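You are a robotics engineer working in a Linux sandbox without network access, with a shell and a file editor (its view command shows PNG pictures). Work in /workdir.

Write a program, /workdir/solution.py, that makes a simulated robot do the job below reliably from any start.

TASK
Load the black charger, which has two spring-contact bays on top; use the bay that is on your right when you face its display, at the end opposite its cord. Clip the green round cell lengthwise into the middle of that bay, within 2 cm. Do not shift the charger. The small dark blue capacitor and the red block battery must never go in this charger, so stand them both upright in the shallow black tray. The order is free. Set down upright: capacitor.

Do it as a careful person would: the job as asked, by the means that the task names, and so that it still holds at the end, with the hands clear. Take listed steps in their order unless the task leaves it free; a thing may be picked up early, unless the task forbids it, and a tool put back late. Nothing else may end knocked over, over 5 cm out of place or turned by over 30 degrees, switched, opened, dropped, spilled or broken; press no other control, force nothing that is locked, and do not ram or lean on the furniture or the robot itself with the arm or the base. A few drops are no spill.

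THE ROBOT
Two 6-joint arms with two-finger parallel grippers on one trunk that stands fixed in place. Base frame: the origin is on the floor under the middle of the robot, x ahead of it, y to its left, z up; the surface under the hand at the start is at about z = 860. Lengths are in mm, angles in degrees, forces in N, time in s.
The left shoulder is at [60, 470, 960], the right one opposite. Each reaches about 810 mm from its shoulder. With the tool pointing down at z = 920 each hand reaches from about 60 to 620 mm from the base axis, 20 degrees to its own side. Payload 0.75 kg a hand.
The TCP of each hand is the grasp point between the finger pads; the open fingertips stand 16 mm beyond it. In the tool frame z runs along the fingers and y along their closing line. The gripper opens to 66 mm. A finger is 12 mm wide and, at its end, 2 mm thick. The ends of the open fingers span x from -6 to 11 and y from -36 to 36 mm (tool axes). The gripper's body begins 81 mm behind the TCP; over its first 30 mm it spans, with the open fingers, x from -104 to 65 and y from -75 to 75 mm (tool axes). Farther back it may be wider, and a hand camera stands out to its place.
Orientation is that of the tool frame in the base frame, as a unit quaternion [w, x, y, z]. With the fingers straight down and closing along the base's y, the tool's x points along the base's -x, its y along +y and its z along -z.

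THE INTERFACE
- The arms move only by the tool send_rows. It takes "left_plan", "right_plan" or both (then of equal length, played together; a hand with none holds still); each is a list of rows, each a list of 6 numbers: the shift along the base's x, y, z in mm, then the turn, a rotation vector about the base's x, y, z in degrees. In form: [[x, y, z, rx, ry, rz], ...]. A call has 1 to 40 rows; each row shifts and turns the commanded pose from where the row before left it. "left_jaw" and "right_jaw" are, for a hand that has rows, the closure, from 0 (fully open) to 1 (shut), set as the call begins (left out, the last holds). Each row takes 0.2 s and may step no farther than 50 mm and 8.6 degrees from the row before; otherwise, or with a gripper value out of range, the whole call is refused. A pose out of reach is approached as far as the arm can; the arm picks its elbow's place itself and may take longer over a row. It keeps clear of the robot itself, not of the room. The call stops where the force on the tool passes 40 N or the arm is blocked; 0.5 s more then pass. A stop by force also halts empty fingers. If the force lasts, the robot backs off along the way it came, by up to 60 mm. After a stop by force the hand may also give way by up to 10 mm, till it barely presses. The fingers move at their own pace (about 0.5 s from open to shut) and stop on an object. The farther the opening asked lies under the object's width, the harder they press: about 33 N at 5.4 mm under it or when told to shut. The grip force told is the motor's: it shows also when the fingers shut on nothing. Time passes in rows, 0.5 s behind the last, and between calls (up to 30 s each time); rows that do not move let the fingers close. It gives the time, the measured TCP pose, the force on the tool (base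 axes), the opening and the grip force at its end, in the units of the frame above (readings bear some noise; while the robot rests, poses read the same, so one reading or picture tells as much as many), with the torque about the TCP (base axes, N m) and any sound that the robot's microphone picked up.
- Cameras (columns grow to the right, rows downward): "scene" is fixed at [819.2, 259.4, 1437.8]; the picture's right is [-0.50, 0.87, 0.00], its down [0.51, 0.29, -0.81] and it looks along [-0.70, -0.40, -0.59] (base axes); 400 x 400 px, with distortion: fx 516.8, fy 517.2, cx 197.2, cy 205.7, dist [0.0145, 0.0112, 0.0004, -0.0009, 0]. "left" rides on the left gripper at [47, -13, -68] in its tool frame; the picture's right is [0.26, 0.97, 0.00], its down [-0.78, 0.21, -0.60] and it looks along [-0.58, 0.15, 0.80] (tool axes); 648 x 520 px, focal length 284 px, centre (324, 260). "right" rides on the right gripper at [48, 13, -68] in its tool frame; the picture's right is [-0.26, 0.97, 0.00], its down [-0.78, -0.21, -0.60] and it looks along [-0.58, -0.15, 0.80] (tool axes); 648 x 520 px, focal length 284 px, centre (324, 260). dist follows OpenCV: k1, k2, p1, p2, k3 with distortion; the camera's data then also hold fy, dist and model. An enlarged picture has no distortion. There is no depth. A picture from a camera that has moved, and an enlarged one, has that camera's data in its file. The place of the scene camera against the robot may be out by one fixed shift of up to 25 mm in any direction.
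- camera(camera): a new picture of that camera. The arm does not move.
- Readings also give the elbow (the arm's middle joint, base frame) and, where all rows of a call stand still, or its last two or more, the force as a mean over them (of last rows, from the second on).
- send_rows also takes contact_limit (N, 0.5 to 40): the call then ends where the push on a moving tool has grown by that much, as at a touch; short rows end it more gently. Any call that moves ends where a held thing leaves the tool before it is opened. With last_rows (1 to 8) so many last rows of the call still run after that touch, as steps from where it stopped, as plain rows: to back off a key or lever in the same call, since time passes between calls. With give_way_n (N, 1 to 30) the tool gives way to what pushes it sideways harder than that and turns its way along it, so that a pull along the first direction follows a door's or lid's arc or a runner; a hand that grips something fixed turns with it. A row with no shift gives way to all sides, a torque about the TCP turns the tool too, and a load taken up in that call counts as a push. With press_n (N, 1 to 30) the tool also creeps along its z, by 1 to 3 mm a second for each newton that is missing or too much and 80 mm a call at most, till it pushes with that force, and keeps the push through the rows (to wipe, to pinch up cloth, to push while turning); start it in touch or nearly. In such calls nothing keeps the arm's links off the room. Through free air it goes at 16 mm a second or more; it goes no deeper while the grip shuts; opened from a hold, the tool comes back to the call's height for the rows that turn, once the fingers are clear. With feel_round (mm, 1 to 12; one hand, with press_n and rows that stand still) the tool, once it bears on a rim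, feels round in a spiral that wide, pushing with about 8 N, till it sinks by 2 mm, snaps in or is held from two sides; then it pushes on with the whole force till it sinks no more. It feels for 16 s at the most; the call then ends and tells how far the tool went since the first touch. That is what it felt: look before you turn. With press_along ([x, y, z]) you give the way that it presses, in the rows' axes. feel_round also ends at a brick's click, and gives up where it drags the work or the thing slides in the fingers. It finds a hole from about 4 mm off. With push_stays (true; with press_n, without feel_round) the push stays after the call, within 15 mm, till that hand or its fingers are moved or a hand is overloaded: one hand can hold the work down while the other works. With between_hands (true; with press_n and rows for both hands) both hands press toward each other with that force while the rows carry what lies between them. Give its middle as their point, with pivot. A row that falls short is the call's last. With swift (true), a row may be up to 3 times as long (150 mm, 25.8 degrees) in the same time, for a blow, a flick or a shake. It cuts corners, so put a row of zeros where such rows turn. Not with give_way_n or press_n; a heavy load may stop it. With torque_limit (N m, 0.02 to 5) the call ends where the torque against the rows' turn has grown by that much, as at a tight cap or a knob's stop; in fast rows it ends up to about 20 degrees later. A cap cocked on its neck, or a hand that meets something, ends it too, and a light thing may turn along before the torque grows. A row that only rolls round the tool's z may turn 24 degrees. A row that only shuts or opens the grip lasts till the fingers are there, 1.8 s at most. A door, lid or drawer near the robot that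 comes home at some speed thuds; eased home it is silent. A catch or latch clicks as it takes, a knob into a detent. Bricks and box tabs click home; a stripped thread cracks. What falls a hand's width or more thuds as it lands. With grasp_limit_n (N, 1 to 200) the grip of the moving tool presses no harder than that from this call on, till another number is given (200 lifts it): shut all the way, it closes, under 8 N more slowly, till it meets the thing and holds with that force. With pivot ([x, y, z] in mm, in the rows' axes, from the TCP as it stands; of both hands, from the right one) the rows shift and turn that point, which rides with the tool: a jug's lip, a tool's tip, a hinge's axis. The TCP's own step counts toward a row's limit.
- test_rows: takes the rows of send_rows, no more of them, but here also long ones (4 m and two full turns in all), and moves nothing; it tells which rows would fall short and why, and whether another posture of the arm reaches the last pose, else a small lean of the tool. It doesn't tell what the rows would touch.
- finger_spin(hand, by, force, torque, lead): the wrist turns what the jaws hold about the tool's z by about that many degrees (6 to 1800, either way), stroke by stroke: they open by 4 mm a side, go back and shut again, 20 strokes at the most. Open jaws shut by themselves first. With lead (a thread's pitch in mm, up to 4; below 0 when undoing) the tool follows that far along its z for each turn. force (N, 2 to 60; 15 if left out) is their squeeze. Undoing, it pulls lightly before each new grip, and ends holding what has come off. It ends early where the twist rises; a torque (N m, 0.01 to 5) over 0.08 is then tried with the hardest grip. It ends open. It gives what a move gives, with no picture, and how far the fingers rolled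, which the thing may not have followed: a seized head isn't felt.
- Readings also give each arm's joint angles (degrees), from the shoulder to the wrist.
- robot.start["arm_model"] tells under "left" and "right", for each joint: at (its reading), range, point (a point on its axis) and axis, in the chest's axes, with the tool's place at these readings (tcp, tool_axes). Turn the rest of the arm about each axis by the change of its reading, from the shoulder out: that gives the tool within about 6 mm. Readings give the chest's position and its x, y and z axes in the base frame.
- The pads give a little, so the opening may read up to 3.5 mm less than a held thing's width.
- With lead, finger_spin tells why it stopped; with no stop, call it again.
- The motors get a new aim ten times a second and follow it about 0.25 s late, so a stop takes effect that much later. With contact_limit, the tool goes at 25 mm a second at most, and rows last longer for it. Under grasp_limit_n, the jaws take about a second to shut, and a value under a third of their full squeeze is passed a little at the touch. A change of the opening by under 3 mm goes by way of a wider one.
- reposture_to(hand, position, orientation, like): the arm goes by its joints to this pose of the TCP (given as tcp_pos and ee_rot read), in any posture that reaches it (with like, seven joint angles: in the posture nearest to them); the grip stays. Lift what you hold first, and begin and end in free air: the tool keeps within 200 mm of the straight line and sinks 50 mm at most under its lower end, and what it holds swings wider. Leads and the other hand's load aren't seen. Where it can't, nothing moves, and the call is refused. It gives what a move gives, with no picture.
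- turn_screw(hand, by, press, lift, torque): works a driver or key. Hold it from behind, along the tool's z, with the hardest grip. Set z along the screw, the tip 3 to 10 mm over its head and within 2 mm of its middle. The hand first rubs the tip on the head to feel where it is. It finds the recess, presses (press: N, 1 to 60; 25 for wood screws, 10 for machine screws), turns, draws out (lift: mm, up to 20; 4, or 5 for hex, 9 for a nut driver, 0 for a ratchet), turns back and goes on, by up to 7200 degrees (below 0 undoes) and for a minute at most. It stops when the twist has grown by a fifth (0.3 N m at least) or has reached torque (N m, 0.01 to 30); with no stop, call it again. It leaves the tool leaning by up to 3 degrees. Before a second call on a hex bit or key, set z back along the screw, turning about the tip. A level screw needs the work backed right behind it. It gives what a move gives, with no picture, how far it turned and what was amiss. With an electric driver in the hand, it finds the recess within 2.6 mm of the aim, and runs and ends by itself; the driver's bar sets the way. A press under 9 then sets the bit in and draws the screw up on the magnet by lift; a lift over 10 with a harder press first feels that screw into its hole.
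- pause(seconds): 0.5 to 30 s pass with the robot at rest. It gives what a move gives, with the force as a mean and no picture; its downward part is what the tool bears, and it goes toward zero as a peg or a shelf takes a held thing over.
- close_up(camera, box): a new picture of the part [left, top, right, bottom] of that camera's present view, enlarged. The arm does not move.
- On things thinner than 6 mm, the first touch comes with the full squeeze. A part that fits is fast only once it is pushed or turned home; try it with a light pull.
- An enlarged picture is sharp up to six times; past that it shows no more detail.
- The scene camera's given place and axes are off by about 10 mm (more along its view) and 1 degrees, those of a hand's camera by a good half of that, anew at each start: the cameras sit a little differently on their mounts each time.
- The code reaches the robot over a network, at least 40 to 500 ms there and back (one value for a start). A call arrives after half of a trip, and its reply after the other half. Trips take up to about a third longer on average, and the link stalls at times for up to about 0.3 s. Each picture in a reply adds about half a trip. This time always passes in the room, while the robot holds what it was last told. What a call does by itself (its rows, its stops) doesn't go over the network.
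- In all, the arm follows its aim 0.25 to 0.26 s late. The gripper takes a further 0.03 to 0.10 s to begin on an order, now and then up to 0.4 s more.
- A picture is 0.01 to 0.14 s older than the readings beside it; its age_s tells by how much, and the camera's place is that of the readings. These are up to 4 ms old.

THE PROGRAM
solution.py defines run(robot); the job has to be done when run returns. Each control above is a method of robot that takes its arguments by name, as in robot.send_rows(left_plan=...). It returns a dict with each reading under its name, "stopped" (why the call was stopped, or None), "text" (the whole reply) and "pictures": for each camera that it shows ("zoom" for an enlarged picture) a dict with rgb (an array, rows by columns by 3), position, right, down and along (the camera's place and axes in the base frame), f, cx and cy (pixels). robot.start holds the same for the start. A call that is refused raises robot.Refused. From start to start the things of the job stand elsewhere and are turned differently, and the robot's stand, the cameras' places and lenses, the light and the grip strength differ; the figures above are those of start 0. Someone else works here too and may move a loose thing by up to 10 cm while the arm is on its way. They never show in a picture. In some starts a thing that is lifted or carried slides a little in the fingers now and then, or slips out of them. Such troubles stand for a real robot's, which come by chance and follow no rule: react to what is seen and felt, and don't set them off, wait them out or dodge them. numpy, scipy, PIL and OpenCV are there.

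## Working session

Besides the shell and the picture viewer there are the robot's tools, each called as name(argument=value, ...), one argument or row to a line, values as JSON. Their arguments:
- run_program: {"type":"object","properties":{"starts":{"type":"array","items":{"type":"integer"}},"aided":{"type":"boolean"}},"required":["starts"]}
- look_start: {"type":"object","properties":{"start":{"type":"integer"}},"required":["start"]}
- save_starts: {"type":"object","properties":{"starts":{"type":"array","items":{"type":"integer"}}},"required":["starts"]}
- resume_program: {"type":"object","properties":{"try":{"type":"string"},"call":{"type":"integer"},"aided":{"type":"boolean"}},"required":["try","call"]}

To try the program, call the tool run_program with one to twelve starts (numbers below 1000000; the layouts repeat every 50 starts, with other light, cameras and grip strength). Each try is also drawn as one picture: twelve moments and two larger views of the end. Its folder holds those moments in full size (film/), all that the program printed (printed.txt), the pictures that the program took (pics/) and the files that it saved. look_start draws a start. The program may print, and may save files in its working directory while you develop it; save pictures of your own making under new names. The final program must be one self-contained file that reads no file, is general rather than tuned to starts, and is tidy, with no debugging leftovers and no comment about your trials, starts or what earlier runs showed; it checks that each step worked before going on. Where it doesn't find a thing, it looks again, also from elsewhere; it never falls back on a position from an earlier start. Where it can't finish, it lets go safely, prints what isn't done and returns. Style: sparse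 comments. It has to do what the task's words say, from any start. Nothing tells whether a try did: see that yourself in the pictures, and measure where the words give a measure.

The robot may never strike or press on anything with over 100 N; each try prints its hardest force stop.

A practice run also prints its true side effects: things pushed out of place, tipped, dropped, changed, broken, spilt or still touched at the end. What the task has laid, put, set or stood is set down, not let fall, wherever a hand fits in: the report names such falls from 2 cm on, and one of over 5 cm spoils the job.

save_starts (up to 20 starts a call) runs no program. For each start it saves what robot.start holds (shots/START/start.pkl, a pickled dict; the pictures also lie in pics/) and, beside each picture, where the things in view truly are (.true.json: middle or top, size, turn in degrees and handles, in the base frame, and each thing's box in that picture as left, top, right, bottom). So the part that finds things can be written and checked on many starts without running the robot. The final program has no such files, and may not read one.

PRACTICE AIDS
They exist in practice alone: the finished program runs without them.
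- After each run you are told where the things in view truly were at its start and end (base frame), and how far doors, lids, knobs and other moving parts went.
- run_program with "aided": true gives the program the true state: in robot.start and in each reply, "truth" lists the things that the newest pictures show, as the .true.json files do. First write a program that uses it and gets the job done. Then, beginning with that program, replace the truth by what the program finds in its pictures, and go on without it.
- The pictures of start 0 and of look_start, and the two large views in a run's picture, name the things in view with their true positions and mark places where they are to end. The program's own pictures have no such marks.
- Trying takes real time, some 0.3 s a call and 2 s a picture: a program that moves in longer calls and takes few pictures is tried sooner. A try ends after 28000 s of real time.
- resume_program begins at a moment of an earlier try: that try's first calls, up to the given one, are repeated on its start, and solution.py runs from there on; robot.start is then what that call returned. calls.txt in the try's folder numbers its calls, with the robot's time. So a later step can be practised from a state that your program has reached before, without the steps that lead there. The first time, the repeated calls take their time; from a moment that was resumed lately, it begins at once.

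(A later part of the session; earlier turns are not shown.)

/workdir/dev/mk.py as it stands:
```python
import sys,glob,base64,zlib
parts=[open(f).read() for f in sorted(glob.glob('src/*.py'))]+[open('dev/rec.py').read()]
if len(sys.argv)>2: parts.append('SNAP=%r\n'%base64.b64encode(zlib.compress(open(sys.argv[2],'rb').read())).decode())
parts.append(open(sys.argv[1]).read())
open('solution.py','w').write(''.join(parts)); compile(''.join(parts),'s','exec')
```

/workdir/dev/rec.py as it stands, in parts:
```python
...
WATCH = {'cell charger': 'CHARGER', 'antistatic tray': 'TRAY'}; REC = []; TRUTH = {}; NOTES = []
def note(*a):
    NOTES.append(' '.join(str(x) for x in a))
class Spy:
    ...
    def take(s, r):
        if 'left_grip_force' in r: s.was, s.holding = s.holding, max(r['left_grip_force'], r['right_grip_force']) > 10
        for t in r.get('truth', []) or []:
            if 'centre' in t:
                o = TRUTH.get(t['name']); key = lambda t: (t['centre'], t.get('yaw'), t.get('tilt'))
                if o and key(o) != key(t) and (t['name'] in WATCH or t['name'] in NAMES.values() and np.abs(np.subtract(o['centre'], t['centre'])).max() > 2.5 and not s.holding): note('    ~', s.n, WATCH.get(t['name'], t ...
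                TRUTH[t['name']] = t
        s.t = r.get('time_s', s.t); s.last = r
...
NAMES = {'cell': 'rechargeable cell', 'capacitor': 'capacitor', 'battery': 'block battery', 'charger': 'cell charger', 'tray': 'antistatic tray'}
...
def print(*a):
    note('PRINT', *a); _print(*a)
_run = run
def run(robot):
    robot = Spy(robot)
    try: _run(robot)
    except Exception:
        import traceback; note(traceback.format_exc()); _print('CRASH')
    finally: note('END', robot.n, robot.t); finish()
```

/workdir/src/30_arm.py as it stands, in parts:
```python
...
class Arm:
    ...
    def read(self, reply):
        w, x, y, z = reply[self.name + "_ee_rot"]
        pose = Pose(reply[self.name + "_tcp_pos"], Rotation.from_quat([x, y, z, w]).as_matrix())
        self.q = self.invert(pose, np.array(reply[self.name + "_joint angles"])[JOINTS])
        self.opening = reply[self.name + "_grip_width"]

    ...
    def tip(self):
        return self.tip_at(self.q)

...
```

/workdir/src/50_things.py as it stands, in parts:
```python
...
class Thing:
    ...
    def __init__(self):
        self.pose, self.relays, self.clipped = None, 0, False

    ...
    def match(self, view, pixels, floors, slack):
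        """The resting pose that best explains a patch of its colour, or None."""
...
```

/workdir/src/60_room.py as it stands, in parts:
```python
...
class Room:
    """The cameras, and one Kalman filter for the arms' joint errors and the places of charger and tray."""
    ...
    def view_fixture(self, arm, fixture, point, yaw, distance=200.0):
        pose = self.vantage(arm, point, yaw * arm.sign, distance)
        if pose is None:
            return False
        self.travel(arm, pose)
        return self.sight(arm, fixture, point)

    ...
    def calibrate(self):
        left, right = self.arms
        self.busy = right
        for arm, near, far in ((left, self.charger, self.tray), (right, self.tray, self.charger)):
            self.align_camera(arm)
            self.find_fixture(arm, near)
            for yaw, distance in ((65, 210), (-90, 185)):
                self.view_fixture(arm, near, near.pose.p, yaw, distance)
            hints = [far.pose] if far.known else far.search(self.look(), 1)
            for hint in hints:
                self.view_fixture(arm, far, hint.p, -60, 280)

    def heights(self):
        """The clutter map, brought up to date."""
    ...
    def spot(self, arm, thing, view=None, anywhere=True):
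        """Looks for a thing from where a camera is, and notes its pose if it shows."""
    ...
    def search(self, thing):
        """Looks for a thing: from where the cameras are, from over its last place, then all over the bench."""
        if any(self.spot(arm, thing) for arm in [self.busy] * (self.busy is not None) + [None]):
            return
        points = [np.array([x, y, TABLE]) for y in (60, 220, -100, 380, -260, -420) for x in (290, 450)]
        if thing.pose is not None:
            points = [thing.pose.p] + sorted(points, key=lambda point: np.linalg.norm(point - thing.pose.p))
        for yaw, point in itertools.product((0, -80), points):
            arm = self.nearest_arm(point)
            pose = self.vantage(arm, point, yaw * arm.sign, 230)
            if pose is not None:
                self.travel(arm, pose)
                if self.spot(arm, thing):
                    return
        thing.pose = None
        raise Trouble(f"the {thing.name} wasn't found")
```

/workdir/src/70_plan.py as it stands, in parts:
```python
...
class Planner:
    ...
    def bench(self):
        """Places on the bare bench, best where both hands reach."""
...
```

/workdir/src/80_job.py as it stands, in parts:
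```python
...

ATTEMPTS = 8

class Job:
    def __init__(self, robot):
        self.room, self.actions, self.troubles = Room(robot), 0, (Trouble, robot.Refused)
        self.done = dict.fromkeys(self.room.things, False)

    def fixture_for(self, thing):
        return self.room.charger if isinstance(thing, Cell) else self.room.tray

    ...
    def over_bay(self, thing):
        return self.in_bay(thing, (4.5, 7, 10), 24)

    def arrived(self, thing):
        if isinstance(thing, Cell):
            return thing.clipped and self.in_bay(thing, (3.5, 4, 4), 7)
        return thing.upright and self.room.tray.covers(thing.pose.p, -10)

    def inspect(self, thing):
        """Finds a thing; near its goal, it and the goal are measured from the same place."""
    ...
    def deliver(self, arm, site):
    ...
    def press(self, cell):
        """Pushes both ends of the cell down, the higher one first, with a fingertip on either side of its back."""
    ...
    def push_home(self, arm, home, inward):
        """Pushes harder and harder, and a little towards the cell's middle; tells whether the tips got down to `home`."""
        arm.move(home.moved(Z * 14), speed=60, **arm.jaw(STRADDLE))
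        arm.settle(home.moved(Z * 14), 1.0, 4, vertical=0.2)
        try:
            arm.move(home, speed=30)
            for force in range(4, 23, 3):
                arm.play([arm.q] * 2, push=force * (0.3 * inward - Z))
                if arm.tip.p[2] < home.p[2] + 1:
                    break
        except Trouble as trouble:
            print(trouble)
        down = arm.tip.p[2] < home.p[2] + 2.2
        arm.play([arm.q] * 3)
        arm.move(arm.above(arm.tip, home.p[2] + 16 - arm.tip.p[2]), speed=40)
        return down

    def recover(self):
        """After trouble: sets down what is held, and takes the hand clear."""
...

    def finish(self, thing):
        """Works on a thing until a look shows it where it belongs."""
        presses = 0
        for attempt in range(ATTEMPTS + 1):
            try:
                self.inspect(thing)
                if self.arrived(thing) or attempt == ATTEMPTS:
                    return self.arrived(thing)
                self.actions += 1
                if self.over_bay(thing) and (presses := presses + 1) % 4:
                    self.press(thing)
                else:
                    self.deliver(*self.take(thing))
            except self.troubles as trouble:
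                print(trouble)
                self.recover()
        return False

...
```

View /workdir/pics/show.png

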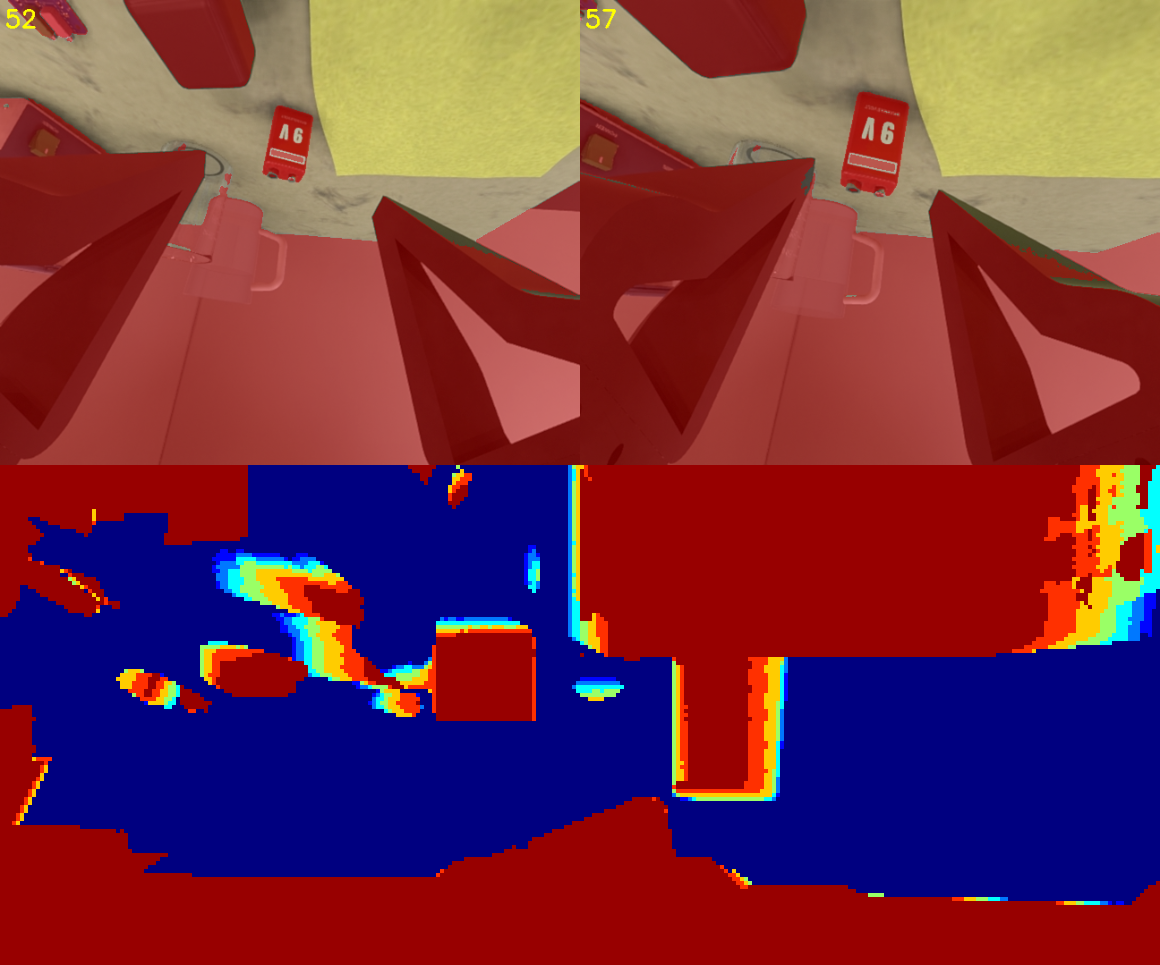

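```bash
cd /workdir && cat > dev/ed.py <<'EOF'
def sub(f,a,b):
    import glob
    f=f if '/' in f else glob.glob('src/%s*'%f)[0]
    s=open(f).read(); assert s.count(a)==1,(f,a,s.count(a)); open(f,'w').write(s.replace(a,b))
def between(f,a,b,new):
    import glob
    f=f if '/' in f else glob.glob('src/%s*'%f)[0]
    s=open(f).read(); i=s.index(a); j=len(s) if b is None else s.index(b,i); open(f,'w').write(s[:i]+new+s[j:])
EOF
python3 - <<'EOF'
exec(open('dev/ed.py').read())
sub('60','''        """Looks for a thing: from where the cameras are, from over its last place, then all over the bench."""
        if any(self.spot(arm, thing) for arm in [self.busy] * (self.busy is not None) + [None]):
            return
''','''        """Looks for a thing with a hand's camera: from where it is, from over the likeliest place, then all over."""
        if self.busy and self.spot(self.busy, thing):
            return
        self.spot(None, thing)
''')
sub('80',"down = arm.tip.p[2] < home.p[2] + 2.2","down = arm.tip.p[2] < home.p[2] + 1.5")
sub('80',"ATTEMPTS = 8","ROUNDS, ATTEMPTS = 4, 5")
sub('80',"self.room, self.actions, self.troubles = Room(robot), 0, (Trouble, robot.Refused)","self.room, self.troubled = Room(robot), False")
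between('80',"    def finish(self, thing):",None,'''    def attempt(self, step, *arguments):
        """Runs a step, after clearing up the trouble of the one before; returns its result, or None."""
        try:
            if self.troubled:
                self.recover()
            self.troubled = False
            return step(*arguments)
        except Exception as trouble:
            report(trouble)
            self.troubled = True
            return None

    def check(self, thing):
        self.done[thing] = False
        self.inspect(thing)
        self.done[thing] = self.arrived(thing)
        return True

    def advance(self, thing):
        if self.over_bay(thing) and thing.presses < 3:
            thing.presses += 1
            self.press(thing)
        else:
            thing.presses = 0
            self.deliver(*self.take(thing))

    def finish(self, thing):
        """Works on a thing until a look shows it where it belongs; tells whether the first look already did."""
        for count in range(ATTEMPTS + 1):
            if self.attempt(self.check, thing) is None:
                break
            if self.done[thing]:
                return count == 0
            if count < ATTEMPTS:
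                self.attempt(self.advance, thing)
        return False

    def work(self):
        """Goes over the three things till a whole round finds nothing to do."""
        room = self.room
        if not (self.attempt(room.calibrate) or self.attempt(room.calibrate)):
            return
        for thing in room.things[::-1]:
            self.attempt(room.search, thing)
        for _ in range(ROUNDS):
            if all([self.finish(thing) for thing in room.things]):
                break


def report(trouble):
    print(trouble)


def run(robot):
    job = Job(robot)
    job.work()
    for _ in range(2):
        if job.room.busy:
            job.attempt(job.room.park, job.room.busy)
    for thing, done in job.done.items():
        print(f"{'Done' if done else 'NOT done'}: the {thing.name} in the {job.fixture_for(thing).name}")
''')
sub('60',"                self.view_fixture(arm, far, hint.p, -60, 280)\n","                self.view_fixture(arm, far, hint.p, -60, 280)\n        return True\n")
sub('50',"self.pose, self.relays, self.clipped = None, 0, False","self.pose, self.relays, self.presses, self.clipped = None, 0, 0, False")
sub('80',"""        except Trouble as trouble:
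            print(trouble)
        down""","""        except Trouble as trouble:
            report(trouble)
        down""")
sub('80',"                print(trouble)\n            arm.send","                report(trouble)\n            arm.send")
sub('dev/rec.py',"_run = run\n","""def report(t):
    import traceback
    print('TROUBLE', RB[0].n, str(t)[:110]) if isinstance(t, Trouble) else (note(traceback.format_exc()), print('BUG', repr(t)))
RB = []
_run = run
""")
sub('dev/rec.py',"    robot = Spy(robot)\n","    robot = Spy(robot); RB[:] = [robot]\n")
sub('dev/rec.py',"(t['name'] in WATCH or t['name'] in NAMES.values() and","(t['name'] in WATCH or t['name'] not in NAMES.values() and not any(w in t['name'] for w in ('spring', 'bay', 'cord', 'tray')) and np.abs(np.subtract(o['centre'], t['centre'])).max() > 1.5 or t['name'] in NAMES.values() and")
EOF
cat > dev/rep.py <<'EOF'
import sys,glob,re
for d in sorted(glob.glob('runs/%s_*'%sys.argv[1])):
    L=open(d+'/notes.txt').read().splitlines()
    plans=[' '.join([l.split()[2][:3],l.split()[3][0],l.split()[-3][:2]]) for l in L if l.startswith('PLAN')]
    print('==',d,[l for l in L if l.startswith('END')][0],'|',', '.join(plans),'| presses',sum(l.startswith('PRESS') for l in L))
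    last={}
    for l in L:
        if l.startswith('    ~'):
            k=re.match(r'\s+~ \d+ (\D+)',l).group(1)
            if k.strip() not in ('rechargeable cell','capacitor','block battery'): last[k]=last.get(k,[])+[l.strip()]
        elif re.search('TROUBLE|BUG|NOT|STOP|SOUND|HOME False|Traceback',l): print('  ',l[:150])
    for k,v in last.items(): print('  ',len(v),v[0],'...',v[-1] if len(v)>1 else '')
EOF
python3 dev/mk.py dev/none.py
```

```text
(no output)
```

run_program(
  starts=[1,2,4,5,6,7,8,9],
  aided=true,
)

```text
start 1: the program ran to its end; ended at 752 s after 552 calls; force stops 0; side effects: none; picture: runs/019_start1/film.png
truly, at the start (base frame, mm): rechargeable cell middle [330.0, -137.0, 867.0], turned 0.0 degrees; right charger bay top [498.0, 50.0, 896.0], turned 0.0 degrees; capacitor middle [420.0, 139.0, 875.0], turned -126.0 degrees; antistatic tray top [430.0, -200.0, 863.0], turned 0.0 degrees; block battery middle [390.0, 232.0, 884.0], turned -89.0 degrees; antistatic tray middle [430.0, -200.0, 871.0], turned 0.0 degrees; cell charger middle [480.0, 50.0, 883.0], turned 0.0 degrees; cell charger cord middle [501.0, 202.0, 878.0]; supply lead plug middle [588.0, 0.0, 863.0], turned -90.0 degrees; cell charger plug middle [490.0, 300.0, 881.0], turned 0.0 degrees; cleaning cloth middle [368.0, 368.0, 861.0]; antistatic brush middle [540.0, 220.0, 868.0], turned 0.0 degrees; four-port controller board middle [626.0, -324.0, 882.0], turned -90.0 degrees; fan push switch middle [680.0, -291.0, 903.0], slid to -0.0 (shut 0.0, open 3.0); blue audio board middle [585.0, 282.0, 865.0], turned -98.0 degrees; printed fan bracket middle [700.0, -301.0, 890.0], turned -94.0 degrees
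truly, at the end (base frame, mm): rechargeable cell middle [492.0, 47.0, 909.0], turned -153.0 degrees; right charger bay top [493.0, 51.0, 896.0], turned 0.0 degrees; capacitor middle [460.0, -199.0, 879.0], turned -160.0 degrees; antistatic tray top [430.0, -200.0, 863.0], turned 0.0 degrees; block battery middle [398.0, -201.0, 888.0], turned -179.0 degrees; cleaning cloth middle [368.0, 368.0, 861.0]; cell charger plug middle [490.0, 300.0, 881.0], turned -1.0 degrees; antistatic tray middle [430.0, -200.0, 871.0], turned 0.0 degrees; cell charger cord middle [498.0, 202.0, 878.0]; lab beaker middle [575.0, 440.0, 907.0], turned -90.0 degrees; antistatic brush middle [539.0, 220.0, 868.0], turned 0.0 degrees; blue audio board middle [585.0, 282.0, 865.0], turned -98.0 degrees; four-port controller board middle [626.0, -324.0, 882.0], turned -90.0 degrees; card loader board middle [640.0, -463.0, 882.0], turned -88.0 degrees; cell charger middle [475.0, 51.0, 883.0], turned 0.0 degrees; left contact spring middle [458.0, 25.0, 903.0], slid to -0.0 (shut 0.0, open 3.0)
truly, parts that move: fan push switch slides from 0 (shut) to 3 (open) mm: -0 at the start, -0 to -0 on the way, -0 at the end; ultrasonic bath power switch turns from -12 (shut) to 12 (open) degrees: -12 at the start, -12 to -12 on the way, -12 at the end; voltage dial turns from 0 (shut) to 240 (open) degrees: 0 at the start, 0 to 0 on the way, 0 at the end; left contact spring slides from 0 (shut) to 3 (open) mm: -0 at the start, -0 to -0 on the way, -0 at the end; right contact spring slides from 0 (shut) to 3 (open) mm: -0 at the start, -0 to 0.3 on the way, -0 at the end; disc hub turns from 0 (shut) to 360 (open) degrees: -0 at the start, -0 to -0 on the way, -0 at the end; fan rotor turns from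 0 (shut) to 360 (open) degrees: 0 at the start, 0 to 0 on the way, 0 at the end; reset lever turns from 0 (shut) to 22 (open) degrees: -0 at the start, -0 to -0 on the way, -0 at the end
BUG TypeError("'int' object is not iterable")
BUG TypeError("'int' object is not iterable")
BUG TypeError("'int' object is not iterable")
BUG TypeError("'int' object is not iterable")
BUG TypeError("'int' object is not iterable")
BUG TypeError("'int' object is not iterable")
BUG TypeError("'int' object is not iterable")
BUG TypeError("'int' object is not iterable")
BUG TypeError("'int' object is not iterable")
BUG TypeError("'int' object is not iterable")
BUG TypeError("'int' object is not iterable")
BUG TypeError("'int' object is not iterable")
Done: the battery in the tray
Done: the capacitor in the tray
NOT done: the cell in the charger

start 2: the program ran to its end; ended at 663 s after 512 calls; force stops 0; side effects: none; picture: runs/019_start2/film.png
truly, at the start (base frame, mm): rechargeable cell middle [272.0, -95.0, 867.0], turned 0.0 degrees; right charger bay top [448.0, 50.0, 896.0], turned 0.0 degrees; capacitor middle [343.0, 130.0, 875.0], turned -89.0 degrees; antistatic tray top [380.0, -200.0, 863.0], turned 0.0 degrees; block battery middle [295.0, 262.0, 884.0], turned -139.0 degrees; cell charger middle [430.0, 50.0, 883.0], turned 0.0 degrees; antistatic tray middle [380.0, -200.0, 871.0], turned 0.0 degrees; cell charger cord middle [451.0, 202.0, 878.0]; cell charger plug middle [440.0, 300.0, 881.0], turned 0.0 degrees; antistatic brush middle [490.0, 220.0, 868.0], turned 0.0 degrees; supply lead plug middle [538.0, 0.0, 863.0], turned -90.0 degrees; cleaning cloth middle [318.0, 368.0, 861.0]; blue audio board middle [535.0, 282.0,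 865.0], turned -98.0 degrees; supply lead middle [616.0, 99.0, 863.0]; four-port controller board middle [576.0, -324.0, 882.0], turned -90.0 degrees; fan push switch middle [630.0, -291.0, 903.0], slid to -0.0 (shut 0.0, open 3.0)
truly, at the end (base frame, mm): rechargeable cell middle [449.0, 45.0, 907.0], turned 5.0 degrees; right charger bay top [450.0, 44.0, 896.0], turned 2.0 degrees; capacitor middle [426.0, -200.0, 879.0], turned -90.0 degrees; antistatic tray top [380.0, -200.0, 863.0], turned 0.0 degrees; block battery middle [348.0, -200.0, 888.0], turned 179.0 degrees; cleaning cloth middle [318.0, 368.0, 861.0]; cell charger plug middle [440.0, 299.0, 881.0], turned -5.0 degrees; antistatic tray middle [380.0, -200.0, 871.0], turned 0.0 degrees; cell charger cord middle [448.0, 198.0, 877.0]; lab beaker middle [525.0, 440.0, 907.0], turned -90.0 degrees; antistatic brush middle [489.0, 218.0, 868.0], turned 1.0 degrees; jug of flux cleaner middle [505.0, 550.0, 923.0], turned 0.0 degrees; blue audio board middle [535.0, 282.0, 865.0], turned -98.0 degrees; four-port controller board middle [576.0, -324.0, 882.0], turned -90.0 degrees; card loader board middle [590.0, -463.0, 882.0], turned -88.0 degrees; disc hub middle [620.0, -453.0, 919.0], turned to -0.0 degrees (shut 0.0, open 360.0)
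truly, parts that move: fan push switch slides from 0 (shut) to 3 (open) mm: -0 at the start, -0 to -0 on the way, -0 at the end; ultrasonic bath power switch turns from -12 (shut) to 12 (open) degrees: -12 at the start, -12 to -12 on the way, -12 at the end; voltage dial turns from 0 (shut) to 240 (open) degrees: 0 at the start, 0 to 0 on the way, 0 at the end; left contact spring slides from 0 (shut) to 3 (open) mm: -0 at the start, -0 to -0 on the way, -0 at the end; right contact spring slides from 0 (shut) to 3 (open) mm: -0 at the start, -0 to 0.4 on the way, 0.1 at the end; disc hub turns from 0 (shut) to 360 (open) degrees: -0 at the start, -0 to -0 on the way, -0 at the end; bath start button slides from 0 (shut) to 2 (open) mm: -0 at the start, -0 to -0 on the way, -0 at the end; reset lever turns from 0 (shut) to 22 (open) degrees: -0 at the start, -0 to -0 on the way, -0 at the end
BUG TypeError("'int' object is not iterable")
BUG TypeError("'int' object is not iterable")
BUG TypeError("'int' object is not iterable")
TROUBLE 291 the cell never showed twice in the same place
BUG TypeError("'int' object is not iterable")
BUG TypeError("'int' object is not iterable")
BUG TypeError("'int' object is not iterable")
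BUG TypeError("'int' object is not iterable")
BUG TypeError("'int' object is not iterable")
BUG TypeError("'int' object is not iterable")
BUG TypeError("'int' object is not iterable")
BUG TypeError("'int' object is not iterable")
BUG TypeError("'int' object is not iterable")
TROUBLE 506 no hand has a safe way to move the cell
Done: the battery in the tray
Done: the capacitor in the tray
NOT done: the cell in the charger

start 4: the program ran to its end; ended at 871 s after 603 calls; force stops 0; side effects: none; picture: runs/019_start4/film.png
truly, at the start (base frame, mm): rechargeable cell middle [345.0, -18.0, 867.0], turned 0.0 degrees; right charger bay top [498.0, 50.0, 896.0], turned 0.0 degrees; capacitor middle [424.0, 177.0, 875.0], turned -88.0 degrees; antistatic tray top [430.0, -200.0, 863.0], turned 0.0 degrees; block battery middle [383.0, 264.0, 884.0], turned 73.0 degrees; antistatic tray middle [430.0, -200.0, 871.0], turned 0.0 degrees; cell charger middle [480.0, 50.0, 883.0], turned 0.0 degrees; cell charger cord middle [501.0, 202.0, 878.0]; cleaning cloth middle [368.0, 368.0, 861.0]; cell charger plug middle [490.0, 300.0, 881.0], turned 0.0 degrees; antistatic brush middle [540.0, 220.0, 868.0], turned 0.0 degrees; supply lead plug middle [588.0, 0.0, 863.0], turned -90.0 degrees; blue audio board middle [585.0, 282.0, 865.0], turned -98.0 degrees; four-port controller board middle [626.0, -324.0, 882.0], turned -90.0 degrees
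truly, at the end (base frame, mm): rechargeable cell middle [494.0, 50.0, 909.0], turned 0.0 degrees; right charger bay top [493.0, 53.0, 896.0], turned -1.0 degrees; capacitor middle [462.0, -201.0, 879.0], turned -88.0 degrees; antistatic tray top [430.0, -200.0, 863.0], turned 0.0 degrees; block battery middle [398.0, -200.0, 888.0], turned 91.0 degrees; cleaning cloth middle [368.0, 368.0, 861.0]; cell charger plug middle [490.0, 301.0, 881.0], turned 0.0 degrees; antistatic tray middle [430.0, -200.0, 871.0], turned 0.0 degrees; cell charger cord middle [499.0, 204.0, 878.0]; antistatic brush middle [539.0, 222.0, 868.0], turned -2.0 degrees; blue audio board middle [585.0, 282.0, 865.0], turned -98.0 degrees; four-port controller board middle [626.0, -324.0, 882.0], turned -90.0 degrees; cell charger middle [475.0, 53.0, 883.0], turned -1.0 degrees; card loader board middle [640.0, -463.0, 882.0], turned -88.0 degrees; left contact spring middle [457.0, 28.0, 903.0], slid to -0.0 (shut 0.0, open 3.0); disc hub middle [670.0, -453.0, 919.0], turned to -0.0 degrees (shut 0.0, open 360.0)
truly, parts that move: ultrasonic bath power switch turns from -12 (shut) to 12 (open) degrees: -12 at the start, -12 to -12 on the way, -12 at the end; left contact spring slides from 0 (shut) to 3 (open) mm: -0 at the start, -0 to -0 on the way, -0 at the end; right contact spring slides from 0 (shut) to 3 (open) mm: -0 at the start, -0 to 0.3 on the way, -0 at the end; fan push switch slides from 0 (shut) to 3 (open) mm: -0 at the start, -0 to -0 on the way, -0 at the end; disc hub turns from 0 (shut) to 360 (open) degrees: -0 at the start, -0 to -0 on the way, -0 at the end; bath start button slides from 0 (shut) to 2 (open) mm: -0 at the start, -0 to -0 on the way, -0 at the end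; reset lever turns from 0 (shut) to 22 (open) degrees: -0 at the start, -0 to -0 on the way, -0 at the end; bench supply power switch turns from -12 (shut) to 12 (open) degrees: -12 at the start, -12 to -12 on the way, -12 at the end
BUG TypeError("'int' object is not iterable")
BUG TypeError("'int' object is not iterable")
BUG TypeError("'int' object is not iterable")
BUG TypeError("'int' object is not iterable")
BUG TypeError("'int' object is not iterable")
BUG TypeError("'int' object is not iterable")
TROUBLE 439 the cell never showed twice in the same place
BUG TypeError("'int' object is not iterable")
BUG TypeError("'int' object is not iterable")
BUG TypeError("'int' object is not iterable")
TROUBLE 592 the cell never showed twice in the same place
TROUBLE 597 no hand has a safe way to move the cell
Done: the battery in the tray
Done: the capacitor in the tray
NOT done: the cell in the charger

start 5: the program ran to its end; ended at 602 s after 431 calls; force stops 0; side effects: none; picture: runs/019_start5/film.png
truly, at the start (base frame, mm): rechargeable cell middle [318.0, -140.0, 867.0], turned 0.0 degrees; right charger bay top [448.0, 0.0, 896.0], turned 0.0 degrees; capacitor middle [440.0, 116.0, 875.0], turned -25.0 degrees; antistatic tray top [380.0, -250.0, 863.0], turned 0.0 degrees; block battery middle [295.0, 198.0, 884.0], turned 110.0 degrees; antistatic tray middle [380.0, -250.0, 871.0], turned 0.0 degrees; left contact spring middle [413.0, -25.0, 903.0], slid to -0.0 (shut 0.0, open 3.0); cell charger middle [430.0, 0.0, 883.0], turned 0.0 degrees; right contact spring middle [448.0, -25.0, 903.0], slid to -0.0 (shut 0.0, open 3.0); cell charger cord middle [459.0, 154.0, 876.0]; cell charger plug middle [440.0, 250.0,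 881.0], turned 0.0 degrees; antistatic brush middle [490.0, 170.0, 868.0], turned 0.0 degrees; supply lead plug middle [538.0, -50.0, 863.0], turned -90.0 degrees; four-port controller board middle [576.0, -374.0, 882.0], turned -90.0 degrees; cleaning cloth middle [318.0, 318.0, 861.0]; fan push switch middle [630.0, -341.0, 903.0], slid to -0.0 (shut 0.0, open 3.0)
truly, at the end (base frame, mm): rechargeable cell middle [448.0, -1.0, 908.0], turned -1.0 degrees; right charger bay top [448.0, -2.0, 896.0], turned -1.0 degrees; capacitor middle [413.0, -250.0, 879.0], turned -23.0 degrees; antistatic tray top [380.0, -250.0, 863.0], turned 0.0 degrees; block battery middle [348.0, -251.0, 888.0], turned 90.0 degrees; cleaning cloth middle [318.0, 318.0, 861.0]; antistatic tray middle [380.0, -250.0, 871.0], turned 0.0 degrees; cell charger plug middle [440.0, 250.0, 881.0], turned 0.0 degrees; lab beaker middle [525.0, 390.0, 907.0], turned -90.0 degrees; cell charger cord middle [460.0, 153.0, 876.0]; four-port controller board middle [576.0, -374.0, 882.0], turned -90.0 degrees; antistatic brush middle [490.0, 170.0, 868.0], turned 0.0 degrees; blue audio board middle [535.0, 232.0, 865.0], turned -98.0 degrees; bath start button middle [620.0, 372.0, 892.0], slid to -0.0 (shut 0.0, open 2.0); card loader board middle [590.0, -513.0, 882.0], turned -88.0 degrees; ultrasonic bath power switch middle [617.0, 324.0, 891.0], turned to -12.0 degrees (shut -12.0, open 12.0)
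truly, parts that move: left contact spring slides from 0 (shut) to 3 (open) mm: -0 at the start, -0 to -0 on the way, -0 at the end; right contact spring slides from 0 (shut) to 3 (open) mm: -0 at the start, -0 to 0.3 on the way, -0 at the end; fan push switch slides from 0 (shut) to 3 (open) mm: -0 at the start, -0 to -0 on the way, -0 at the end; ultrasonic bath power switch turns from -12 (shut) to 12 (open) degrees: -12 at the start, -12 to -12 on the way, -12 at the end; disc hub turns from 0 (shut) to 360 (open) degrees: -0 at the start, -0 to -0 on the way, -0 at the end; fan rotor turns from 0 (shut) to 360 (open) degrees: 0 at the start, 0 to 0 on the way, 0 at the end; voltage dial turns from 0 (shut) to 240 (open) degrees: 0 at the start, 0 to 0 on the way, 0 at the end; bath lid turns from 0 (shut) to 105 (open) degrees: -0 at the start, -0 to -0 on the way, -0 at the end
BUG TypeError("'int' object is not iterable")
BUG TypeError("'int' object is not iterable")
BUG TypeError("'int' object is not iterable")
BUG TypeError("'int' object is not iterable")
BUG TypeError("'int' object is not iterable")
BUG TypeError("'int' object is not iterable")
BUG TypeError("'int' object is not iterable")
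BUG TypeError("'int' object is not iterable")
BUG TypeError("'int' object is not iterable")
BUG TypeError("'int' object is not iterable")
BUG TypeError("'int' object is not iterable")
BUG TypeError("'int' object is not iterable")
TROUBLE 410 no hand has a safe way to move the cell
BUG TypeError("'int' object is not iterable")
BUG TypeError("'int' object is not iterable")
BUG TypeError("'int' object is not iterable")
Done: the battery in the tray
Done: the capacitor in the tray
NOT done: the cell in the charger

start 6: the program ran to its end; ended at 669 s after 471 calls; force stops 0; side effects: none; picture: runs/019_start6/film.png
truly, at the start (base frame, mm): rechargeable cell middle [295.0, -157.0, 867.0], turned 0.0 degrees; right charger bay top [448.0, 0.0, 896.0], turned 0.0 degrees; capacitor middle [411.0, 113.0, 875.0], turned 53.0 degrees; antistatic tray top [380.0, -250.0, 863.0], turned 0.0 degrees; block battery middle [259.0, 218.0, 884.0], turned 20.0 degrees; cell charger middle [430.0, 0.0, 883.0], turned 0.0 degrees; cell charger cord middle [451.0, 152.0, 878.0]; cell charger plug middle [440.0, 250.0, 881.0], turned 0.0 degrees; antistatic tray middle [380.0, -250.0, 871.0], turned 0.0 degrees; antistatic brush middle [490.0, 170.0, 868.0], turned 0.0 degrees; cleaning cloth middle [318.0, 318.0, 861.0]; blue audio board middle [535.0, 232.0, 865.0], turned -98.0 degrees; supply lead plug middle [538.0, -50.0, 863.0], turned -90.0 degrees; supply lead middle [616.0, 49.0, 863.0]; lab beaker middle [525.0, 390.0, 907.0], turned -90.0 degrees
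truly, at the end (base frame, mm): rechargeable cell middle [447.0, 0.0, 907.0], turned -1.0 degrees; right charger bay top [448.0, -2.0, 896.0], turned -1.0 degrees; capacitor middle [411.0, -249.0, 879.0], turned 62.0 degrees; antistatic tray top [380.0, -250.0, 863.0], turned 0.0 degrees; block battery middle [348.0, -249.0, 888.0], turned 90.0 degrees; cleaning cloth middle [318.0, 318.0, 861.0]; antistatic tray middle [380.0, -250.0, 871.0], turned 0.0 degrees; cell charger plug middle [440.0, 250.0, 881.0], turned 0.0 degrees; lab beaker middle [525.0, 390.0, 907.0], turned -90.0 degrees; jug of flux cleaner middle [505.0, 500.0, 923.0], turned 0.0 degrees; cell charger cord middle [452.0, 151.0, 877.0]; four-port controller board middle [576.0, -374.0, 882.0], turned -90.0 degrees; antistatic brush middle [490.0, 170.0, 868.0], turned 0.0 degrees; blue audio board middle [535.0, 232.0, 865.0], turned -98.0 degrees; card loader board middle [590.0, -513.0, 882.0], turned -88.0 degrees; fan push switch middle [630.0, -341.0, 903.0], slid to -0.0 (shut 0.0, open 3.0)
truly, parts that move: fan push switch slides from 0 (shut) to 3 (open) mm: -0 at the start, -0 to -0 on the way, -0 at the end; ultrasonic bath power switch turns from -12 (shut) to 12 (open) degrees: -12 at the start, -12 to -12 on the way, -12 at the end; left contact spring slides from 0 (shut) to 3 (open) mm: -0 at the start, -0 to -0 on the way, -0 at the end; right contact spring slides from 0 (shut) to 3 (open) mm: -0 at the start, -0 to 1 on the way, 0 at the end; disc hub turns from 0 (shut) to 360 (open) degrees: -0 at the start, -0 to -0 on the way, -0 at the end; fan rotor turns from 0 (shut) to 360 (open) degrees: 0 at the start, 0 to 0 on the way, 0 at the end; reset lever turns from 0 (shut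) to 22 (open) degrees: -0 at the start, -0 to -0 on the way, -0 at the end; bench supply power switch turns from -12 (shut) to 12 (open) degrees: -12 at the start, -12 to -12 on the way, -12 at the end
BUG TypeError("'int' object is not iterable")
BUG TypeError("'int' object is not iterable")
BUG TypeError("'int' object is not iterable")
BUG TypeError("'int' object is not iterable")
BUG TypeError("'int' object is not iterable")
BUG TypeError("'int' object is not iterable")
BUG TypeError("'int' object is not iterable")
BUG TypeError("'int' object is not iterable")
BUG TypeError("'int' object is not iterable")
BUG TypeError("'int' object is not iterable")
BUG TypeError("'int' object is not iterable")
BUG TypeError("'int' object is not iterable")
BUG TypeError("'int' object is not iterable")
BUG TypeError("'int' object is not iterable")
Done: the battery in the tray
Done: the capacitor in the tray
NOT done: the cell in the charger

start 7: the program ran to its end; ended at 607 s after 409 calls; force stops 0; side effects: cell is still touched; picture: runs/019_start7/film.png
truly, at the start (base frame, mm): rechargeable cell middle [371.0, 0.0, 867.0], turned 0.0 degrees; right charger bay top [448.0, 100.0, 896.0], turned 0.0 degrees; capacitor middle [365.0, 222.0, 875.0], turned 58.0 degrees; antistatic tray top [380.0, -150.0, 863.0], turned 0.0 degrees; block battery middle [311.0, 251.0, 884.0], turned 145.0 degrees; antistatic tray middle [380.0, -150.0, 871.0], turned 0.0 degrees; left contact spring middle [413.0, 75.0, 903.0], slid to -0.0 (shut 0.0, open 3.0); cell charger middle [430.0, 100.0, 883.0], turned 0.0 degrees; cell charger cord middle [451.0, 252.0, 878.0]; cell charger plug middle [440.0, 350.0, 881.0], turned 0.0 degrees; antistatic brush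 middle [490.0, 270.0, 868.0], turned 0.0 degrees; cleaning cloth middle [318.0, 418.0, 861.0]; supply lead plug middle [538.0, 50.0, 863.0], turned -90.0 degrees; blue audio board middle [535.0, 332.0, 865.0], turned -98.0 degrees; four-port controller board middle [576.0, -274.0, 882.0], turned -90.0 degrees; fan push switch middle [630.0, -241.0, 903.0], slid to -0.0 (shut 0.0, open 3.0)
truly, at the end (base frame, mm): rechargeable cell middle [395.0, 114.0, 1048.0], turned -90.0 degrees; right charger bay top [446.0, 99.0, 896.0], turned 1.0 degrees; capacitor middle [331.0, -150.0, 879.0], turned 59.0 degrees; antistatic tray top [380.0, -150.0, 863.0], turned 0.0 degrees; block battery middle [411.0, -149.0, 888.0], turned 150.0 degrees; left contact spring middle [411.0, 73.0, 903.0], slid to -0.0 (shut 0.0, open 3.0); right contact spring middle [446.0, 74.0, 903.0], slid to -0.0 (shut 0.0, open 3.0); cell charger middle [428.0, 99.0, 883.0], turned 1.0 degrees; cell charger cord middle [449.0, 251.0, 878.0]; supply lead plug middle [538.0, 50.0, 863.0], turned -90.0 degrees; antistatic brush middle [490.0, 270.0, 868.0], turned 0.0 degrees; cell charger plug middle [440.0, 350.0, 881.0], turned -2.0 degrees; supply lead middle [616.0, 149.0, 863.0]; blue audio board middle [535.0, 332.0, 865.0], turned -98.0 degrees; antistatic tray middle [380.0, -150.0, 871.0], turned 0.0 degrees; cleaning cloth middle [318.0, 418.0, 861.0]
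truly, parts that move: left contact spring slides from 0 (shut) to 3 (open) mm: -0 at the start, -0 to -0 on the way, -0 at the end; fan push switch slides from 0 (shut) to 3 (open) mm: -0 at the start, -0 to -0 on the way, -0 at the end; right contact spring slides from 0 (shut) to 3 (open) mm: -0 at the start, -0 to -0 on the way, -0 at the end; disc hub turns from 0 (shut) to 360 (open) degrees: -0 at the start, -0 to -0 on the way, -0 at the end; ultrasonic bath power switch turns from -12 (shut) to 12 (open) degrees: -12 at the start, -12 to -12 on the way, -12 at the end; reset lever turns from 0 (shut) to 22 (open) degrees: -0 at the start, -0 to -0 on the way, -0 at the end; voltage dial turns from 0 (shut) to 240 (open) degrees: 0 at the start, 0 to 0 on the way, 0 at the end
TROUBLE 98 the right hand was stopped: stopped in row 9 (right hand): the held thing left the tool; the commanded pose is
TROUBLE 146 the right hand can't set the battery down as it holds it
BUG TypeError("'int' object is not iterable")
BUG TypeError("'int' object is not iterable")
BUG TypeError("'int' object is not iterable")
TROUBLE 369 the cell never showed twice in the same place
BUG IndexError('list index out of range')
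BUG IndexError('list index out of range')
BUG IndexError('list index out of range')
BUG IndexError('list index out of range')
BUG IndexError('list index out of range')
BUG IndexError('list index out of range')
BUG IndexError('list index out of range')
BUG IndexError('list index out of range')
BUG IndexError('list index out of range')
BUG IndexError('list index out of range')
Done: the battery in the tray
Done: the capacitor in the tray
NOT done: the cell in the charger

start 8: the program ran to its end; ended at 549 s after 368 calls; force stops 0; side effects: none; picture: runs/019_start8/film.png
truly, at the start (base frame, mm): rechargeable cell middle [337.0, 51.0, 867.0], turned 0.0 degrees; right charger bay top [448.0, 50.0, 896.0], turned 0.0 degrees; capacitor middle [221.0, 134.0, 875.0], turned 25.0 degrees; antistatic tray top [380.0, -200.0, 863.0], turned 0.0 degrees; block battery middle [272.0, 215.0, 884.0], turned 150.0 degrees; antistatic tray middle [380.0, -200.0, 871.0], turned 0.0 degrees; left contact spring middle [413.0, 25.0, 903.0], slid to -0.0 (shut 0.0, open 3.0); cell charger cord middle [451.0, 202.0, 878.0]; cell charger middle [430.0, 50.0, 883.0], turned 0.0 degrees; right contact spring middle [448.0, 25.0, 903.0], slid to -0.0 (shut 0.0, open 3.0); cell charger plug middle [440.0, 300.0, 881.0], turned 0.0 degrees; antistatic brush middle [490.0, 220.0, 868.0], turned 0.0 degrees; cleaning cloth middle [318.0, 368.0, 861.0]; supply lead plug middle [538.0, 0.0, 863.0], turned -90.0 degrees; blue audio board middle [535.0, 282.0, 865.0], turned -98.0 degrees; four-port controller board middle [576.0, -324.0, 882.0], turned -90.0 degrees
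truly, at the end (base frame, mm): rechargeable cell middle [446.0, 52.0, 906.0], turned 6.0 degrees; right charger bay top [448.0, 50.0, 896.0], turned 0.0 degrees; capacitor middle [426.0, -199.0, 879.0], turned 32.0 degrees; antistatic tray top [380.0, -200.0, 863.0], turned 0.0 degrees; block battery middle [349.0, -199.0, 888.0], turned 149.0 degrees; cell charger plug middle [440.0, 300.0, 881.0], turned 0.0 degrees; antistatic tray middle [380.0, -200.0, 871.0], turned 0.0 degrees; cell charger cord middle [451.0, 202.0, 878.0]; antistatic brush middle [490.0, 220.0, 868.0], turned 0.0 degrees; four-port controller board middle [576.0, -324.0, 882.0], turned -90.0 degrees; card loader board middle [590.0, -463.0, 882.0], turned -88.0 degrees; disc hub middle [620.0, -453.0, 919.0], turned to -0.0 degrees (shut 0.0, open 360.0); ultrasonic bath power switch middle [617.0, 374.0, 891.0], turned to -12.0 degrees (shut -12.0, open 12.0); fan push switch middle [630.0, -291.0, 903.0], slid to -0.0 (shut 0.0, open 3.0); cell charger middle [430.0, 50.0, 883.0], turned 0.0 degrees; silicone soldering mat middle [614.0, -397.0, 864.0], turned -89.0 degrees
truly, parts that move: left contact spring slides from 0 (shut) to 3 (open) mm: -0 at the start, -0 to -0 on the way, -0 at the end; right contact spring slides from 0 (shut) to 3 (open) mm: -0 at the start, -0 to 0.3 on the way, 0.2 at the end; ultrasonic bath power switch turns from -12 (shut) to 12 (open) degrees: -12 at the start, -12 to -12 on the way, -12 at the end; fan push switch slides from 0 (shut) to 3 (open) mm: -0 at the start, -0 to -0 on the way, -0 at the end; disc hub turns from 0 (shut) to 360 (open) degrees: -0 at the start, -0 to -0 on the way, -0 at the end; bath start button slides from 0 (shut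) to 2 (open) mm: -0 at the start, -0 to -0 on the way, -0 at the end; reset lever turns from 0 (shut) to 22 (open) degrees: -0 at the start, -0 to -0 on the way, -0 at the end; voltage dial turns from 0 (shut) to 240 (open) degrees: 0 at the start, 0 to 0 on the way, 0 at the end
BUG TypeError("'int' object is not iterable")
BUG TypeError("'int' object is not iterable")
BUG TypeError("'int' object is not iterable")
TROUBLE 214 no hand has a safe way to move the cell
BUG TypeError("'int' object is not iterable")
BUG TypeError("'int' object is not iterable")
BUG TypeError("'int' object is not iterable")
BUG TypeError("'int' object is not iterable")
BUG TypeError("'int' object is not iterable")
BUG TypeError("'int' object is not iterable")
TROUBLE 311 no hand has a safe way to move the cell
BUG TypeError("'int' object is not iterable")
BUG TypeError("'int' object is not iterable")
BUG TypeError("'int' object is not iterable")
TROUBLE 347 no hand has a safe way to move the cell
BUG TypeError("'int' object is not iterable")
BUG TypeError("'int' object is not iterable")
BUG TypeError("'int' object is not iterable")
Done: the battery in the tray
Done: the capacitor in the tray
NOT done: the cell in the charger

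start 9: the program ran to its end; ended at 462 s after 310 calls; force stops 0; side effects: cell is still touched; picture: runs/019_start9/film.png
truly, at the start (base frame, mm): rechargeable cell middle [392.0, -119.0, 867.0], turned 0.0 degrees; right charger bay top [498.0, 0.0, 896.0], turned 0.0 degrees; capacitor middle [459.0, 125.0, 875.0], turned -2.0 degrees; antistatic tray top [430.0, -250.0, 863.0], turned 0.0 degrees; block battery middle [422.0, 214.0, 884.0], turned -89.0 degrees; antistatic tray middle [430.0, -250.0, 871.0], turned 0.0 degrees; left contact spring middle [463.0, -25.0, 903.0], slid to -0.0 (shut 0.0, open 3.0); cell charger middle [480.0, 0.0, 883.0], turned 0.0 degrees; cell charger cord middle [501.0, 152.0, 878.0]; cell charger plug middle [490.0, 250.0, 881.0], turned 0.0 degrees; cleaning cloth middle [368.0, 318.0, 861.0]; antistatic brush middle [540.0, 170.0, 868.0], turned 0.0 degrees; four-port controller board middle [626.0, -374.0, 882.0], turned -90.0 degrees; supply lead plug middle [588.0, -50.0, 863.0], turned -90.0 degrees; fan push switch middle [680.0, -341.0, 903.0], slid to -0.0 (shut 0.0, open 3.0); blue audio board middle [585.0, 232.0, 865.0], turned -98.0 degrees
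truly, at the end (base frame, mm): rechargeable cell middle [403.0, 51.0, 1036.0], turned -146.0 degrees; right charger bay top [498.0, 0.0, 896.0], turned 0.0 degrees; capacitor middle [476.0, -250.0, 879.0], turned -2.0 degrees; antistatic tray top [431.0, -250.0, 863.0], turned 0.0 degrees; block battery middle [427.0, -248.0, 888.0], turned -91.0 degrees; left contact spring middle [463.0, -25.0, 903.0], slid to -0.0 (shut 0.0, open 3.0); cell charger middle [481.0, 0.0, 883.0], turned 0.0 degrees; cell charger cord middle [501.0, 152.0, 878.0]; antistatic brush middle [540.0, 170.0, 868.0], turned 0.0 degrees; cell charger plug middle [490.0, 250.0, 881.0], turned 0.0 degrees; supply lead plug middle [588.0, -50.0, 863.0], turned -90.0 degrees; antistatic tray middle [431.0, -250.0, 871.0], turned 0.0 degrees; blue audio board middle [585.0, 232.0, 865.0], turned -98.0 degrees; supply lead middle [666.0, 49.0, 863.0]; cleaning cloth middle [368.0, 318.0, 861.0]; four-port controller board middle [626.0, -374.0, 882.0], turned -90.0 degrees
truly, parts that move: left contact spring slides from 0 (shut) to 3 (open) mm: -0 at the start, -0 to -0 on the way, -0 at the end; fan push switch slides from 0 (shut) to 3 (open) mm: -0 at the start, -0 to -0 on the way, -0 at the end; bath start button slides from 0 (shut) to 2 (open) mm: -0 at the start, -0 to -0 on the way, -0 at the end; ultrasonic bath power switch turns from -12 (shut) to 12 (open) degrees: -12 at the start, -12 to -12 on the way, -12 at the end; right contact spring slides from 0 (shut) to 3 (open) mm: -0 at the start, -0 to 0.2 on the way, -0 at the end; disc hub turns from 0 (shut) to 360 (open) degrees: -0 at the start, -0 to -0 on the way, -0 at the end; fan rotor turns from 0 (shut) to 360 (open)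 degrees: 0 at the start, 0 to 0 on the way, 0 at the end; reset lever turns from 0 (shut) to 22 (open) degrees: -0 at the start, -0 to -0 on the way, -0 at the end
BUG TypeError("'int' object is not iterable")
BUG TypeError("'int' object is not iterable")
BUG TypeError("'int' object is not iterable")
TROUBLE 233 no hand has a safe way to move the cell
BUG TypeError("'int' object is not iterable")
BUG TypeError("'int' object is not iterable")
BUG TypeError("'int' object is not iterable")
BUG IndexError('list index out of range')
BUG IndexError('list index out of range')
BUG IndexError('list index out of range')
BUG IndexError('list index out of range')
BUG IndexError('list index out of range')
BUG IndexError('list index out of range')
BUG IndexError('list index out of range')
BUG IndexError('list index out of range')
BUG IndexError('list index out of range')
BUG IndexError('list index out of range')
Done: the battery in the tray
Done: the capacitor in the tray
NOT done: the cell in the charger
```

```bash
cd /workdir; grep -m1 -A14 Traceback runs/019_start1/notes.txt | cut -c1-200; grep -B14 -m1 "^IndexError" runs/019_start9/notes.txt | cut -c1-200; python3 dev/rep.py 019 | grep -v "BUG\|Traceback\|NOT done" | cut -c1-220
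```

```text
Traceback (most recent call last):
  File "solution.py", line 1374, in attempt
    return step(*arguments)
  File "solution.py", line 1389, in advance
    self.press(thing)
    ~~~~~~~~~~^^^^^^^
  File "solution.py", line 1317, in press
    arm, middle = Planner(room, cell).plan_press()
                  ~~~~~~~~~~~~~~~~~~~~~~~~~~~~~~^^
  File "solution.py", line 1483, in g
    r = f(self, *a, **k); after(self, r, *a, **k); return r
  File "solution.py", line 1140, in plan_press
    options = [(arm, *self.best(arm, seat, hold, STRADDLE)) for arm in self.room.arms for hold in self.thing.presses]
                                                                                                  ^^^^^^^^^^^^^^^^^^
TypeError: 'int' object is not iterable
hold 301 share 1.00 57 [-1.4  0.2  1.1] z [-50.8  -0.2 -26.5] err [16.   9.9 -1.7] w 12.6
route 301 [ 418.    61.2 1031.8] y-60 p-19 r3 > [513.3  10.2 925.1] y85 p27 r-10 [-0. -0.  0.]
Traceback (most recent call last):
  File "solution.py", line 1374, in attempt
    return step(*arguments)
  File "solution.py", line 1392, in advance
    self.deliver(*self.take(thing))
    ~~~~~~~~~~~~^^^^^^^^^^^^^^^^^^^
  File "solution.py", line 1295, in deliver
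    thing, tip = arm.load, self.carry(arm, site)
                           ~~~~~~~~~~^^^^^^^^^^^
  File "solution.py", line 1283, in carry
    arm.play(path + arm.line(path[-1], last, 100, bend))
                             ~~~~^^^^
IndexError: list index out of range
== runs/019_start1 END 552 752.0 | bat l be, bat r tr, cap l be, cap r tr, cel l ba, cel l ba, cel l be, cel l ba, cel l be, cel l ba, cel l ba, cel l ba, cel l ba, cel l ba, cel l ba, cel l ba | presses 0Traceback (most recent call last):
  File "/workdir/dev/rep.py", line 9, in <module>
    k=re.match(r'\s+~ \d+ (\D+)',l).group(1)
      ^^^^^^^^^^^^^^^^^^^^^^^^^^^^^^^^^^^
AttributeError: 'NoneType' object has no attribute 'group'
```

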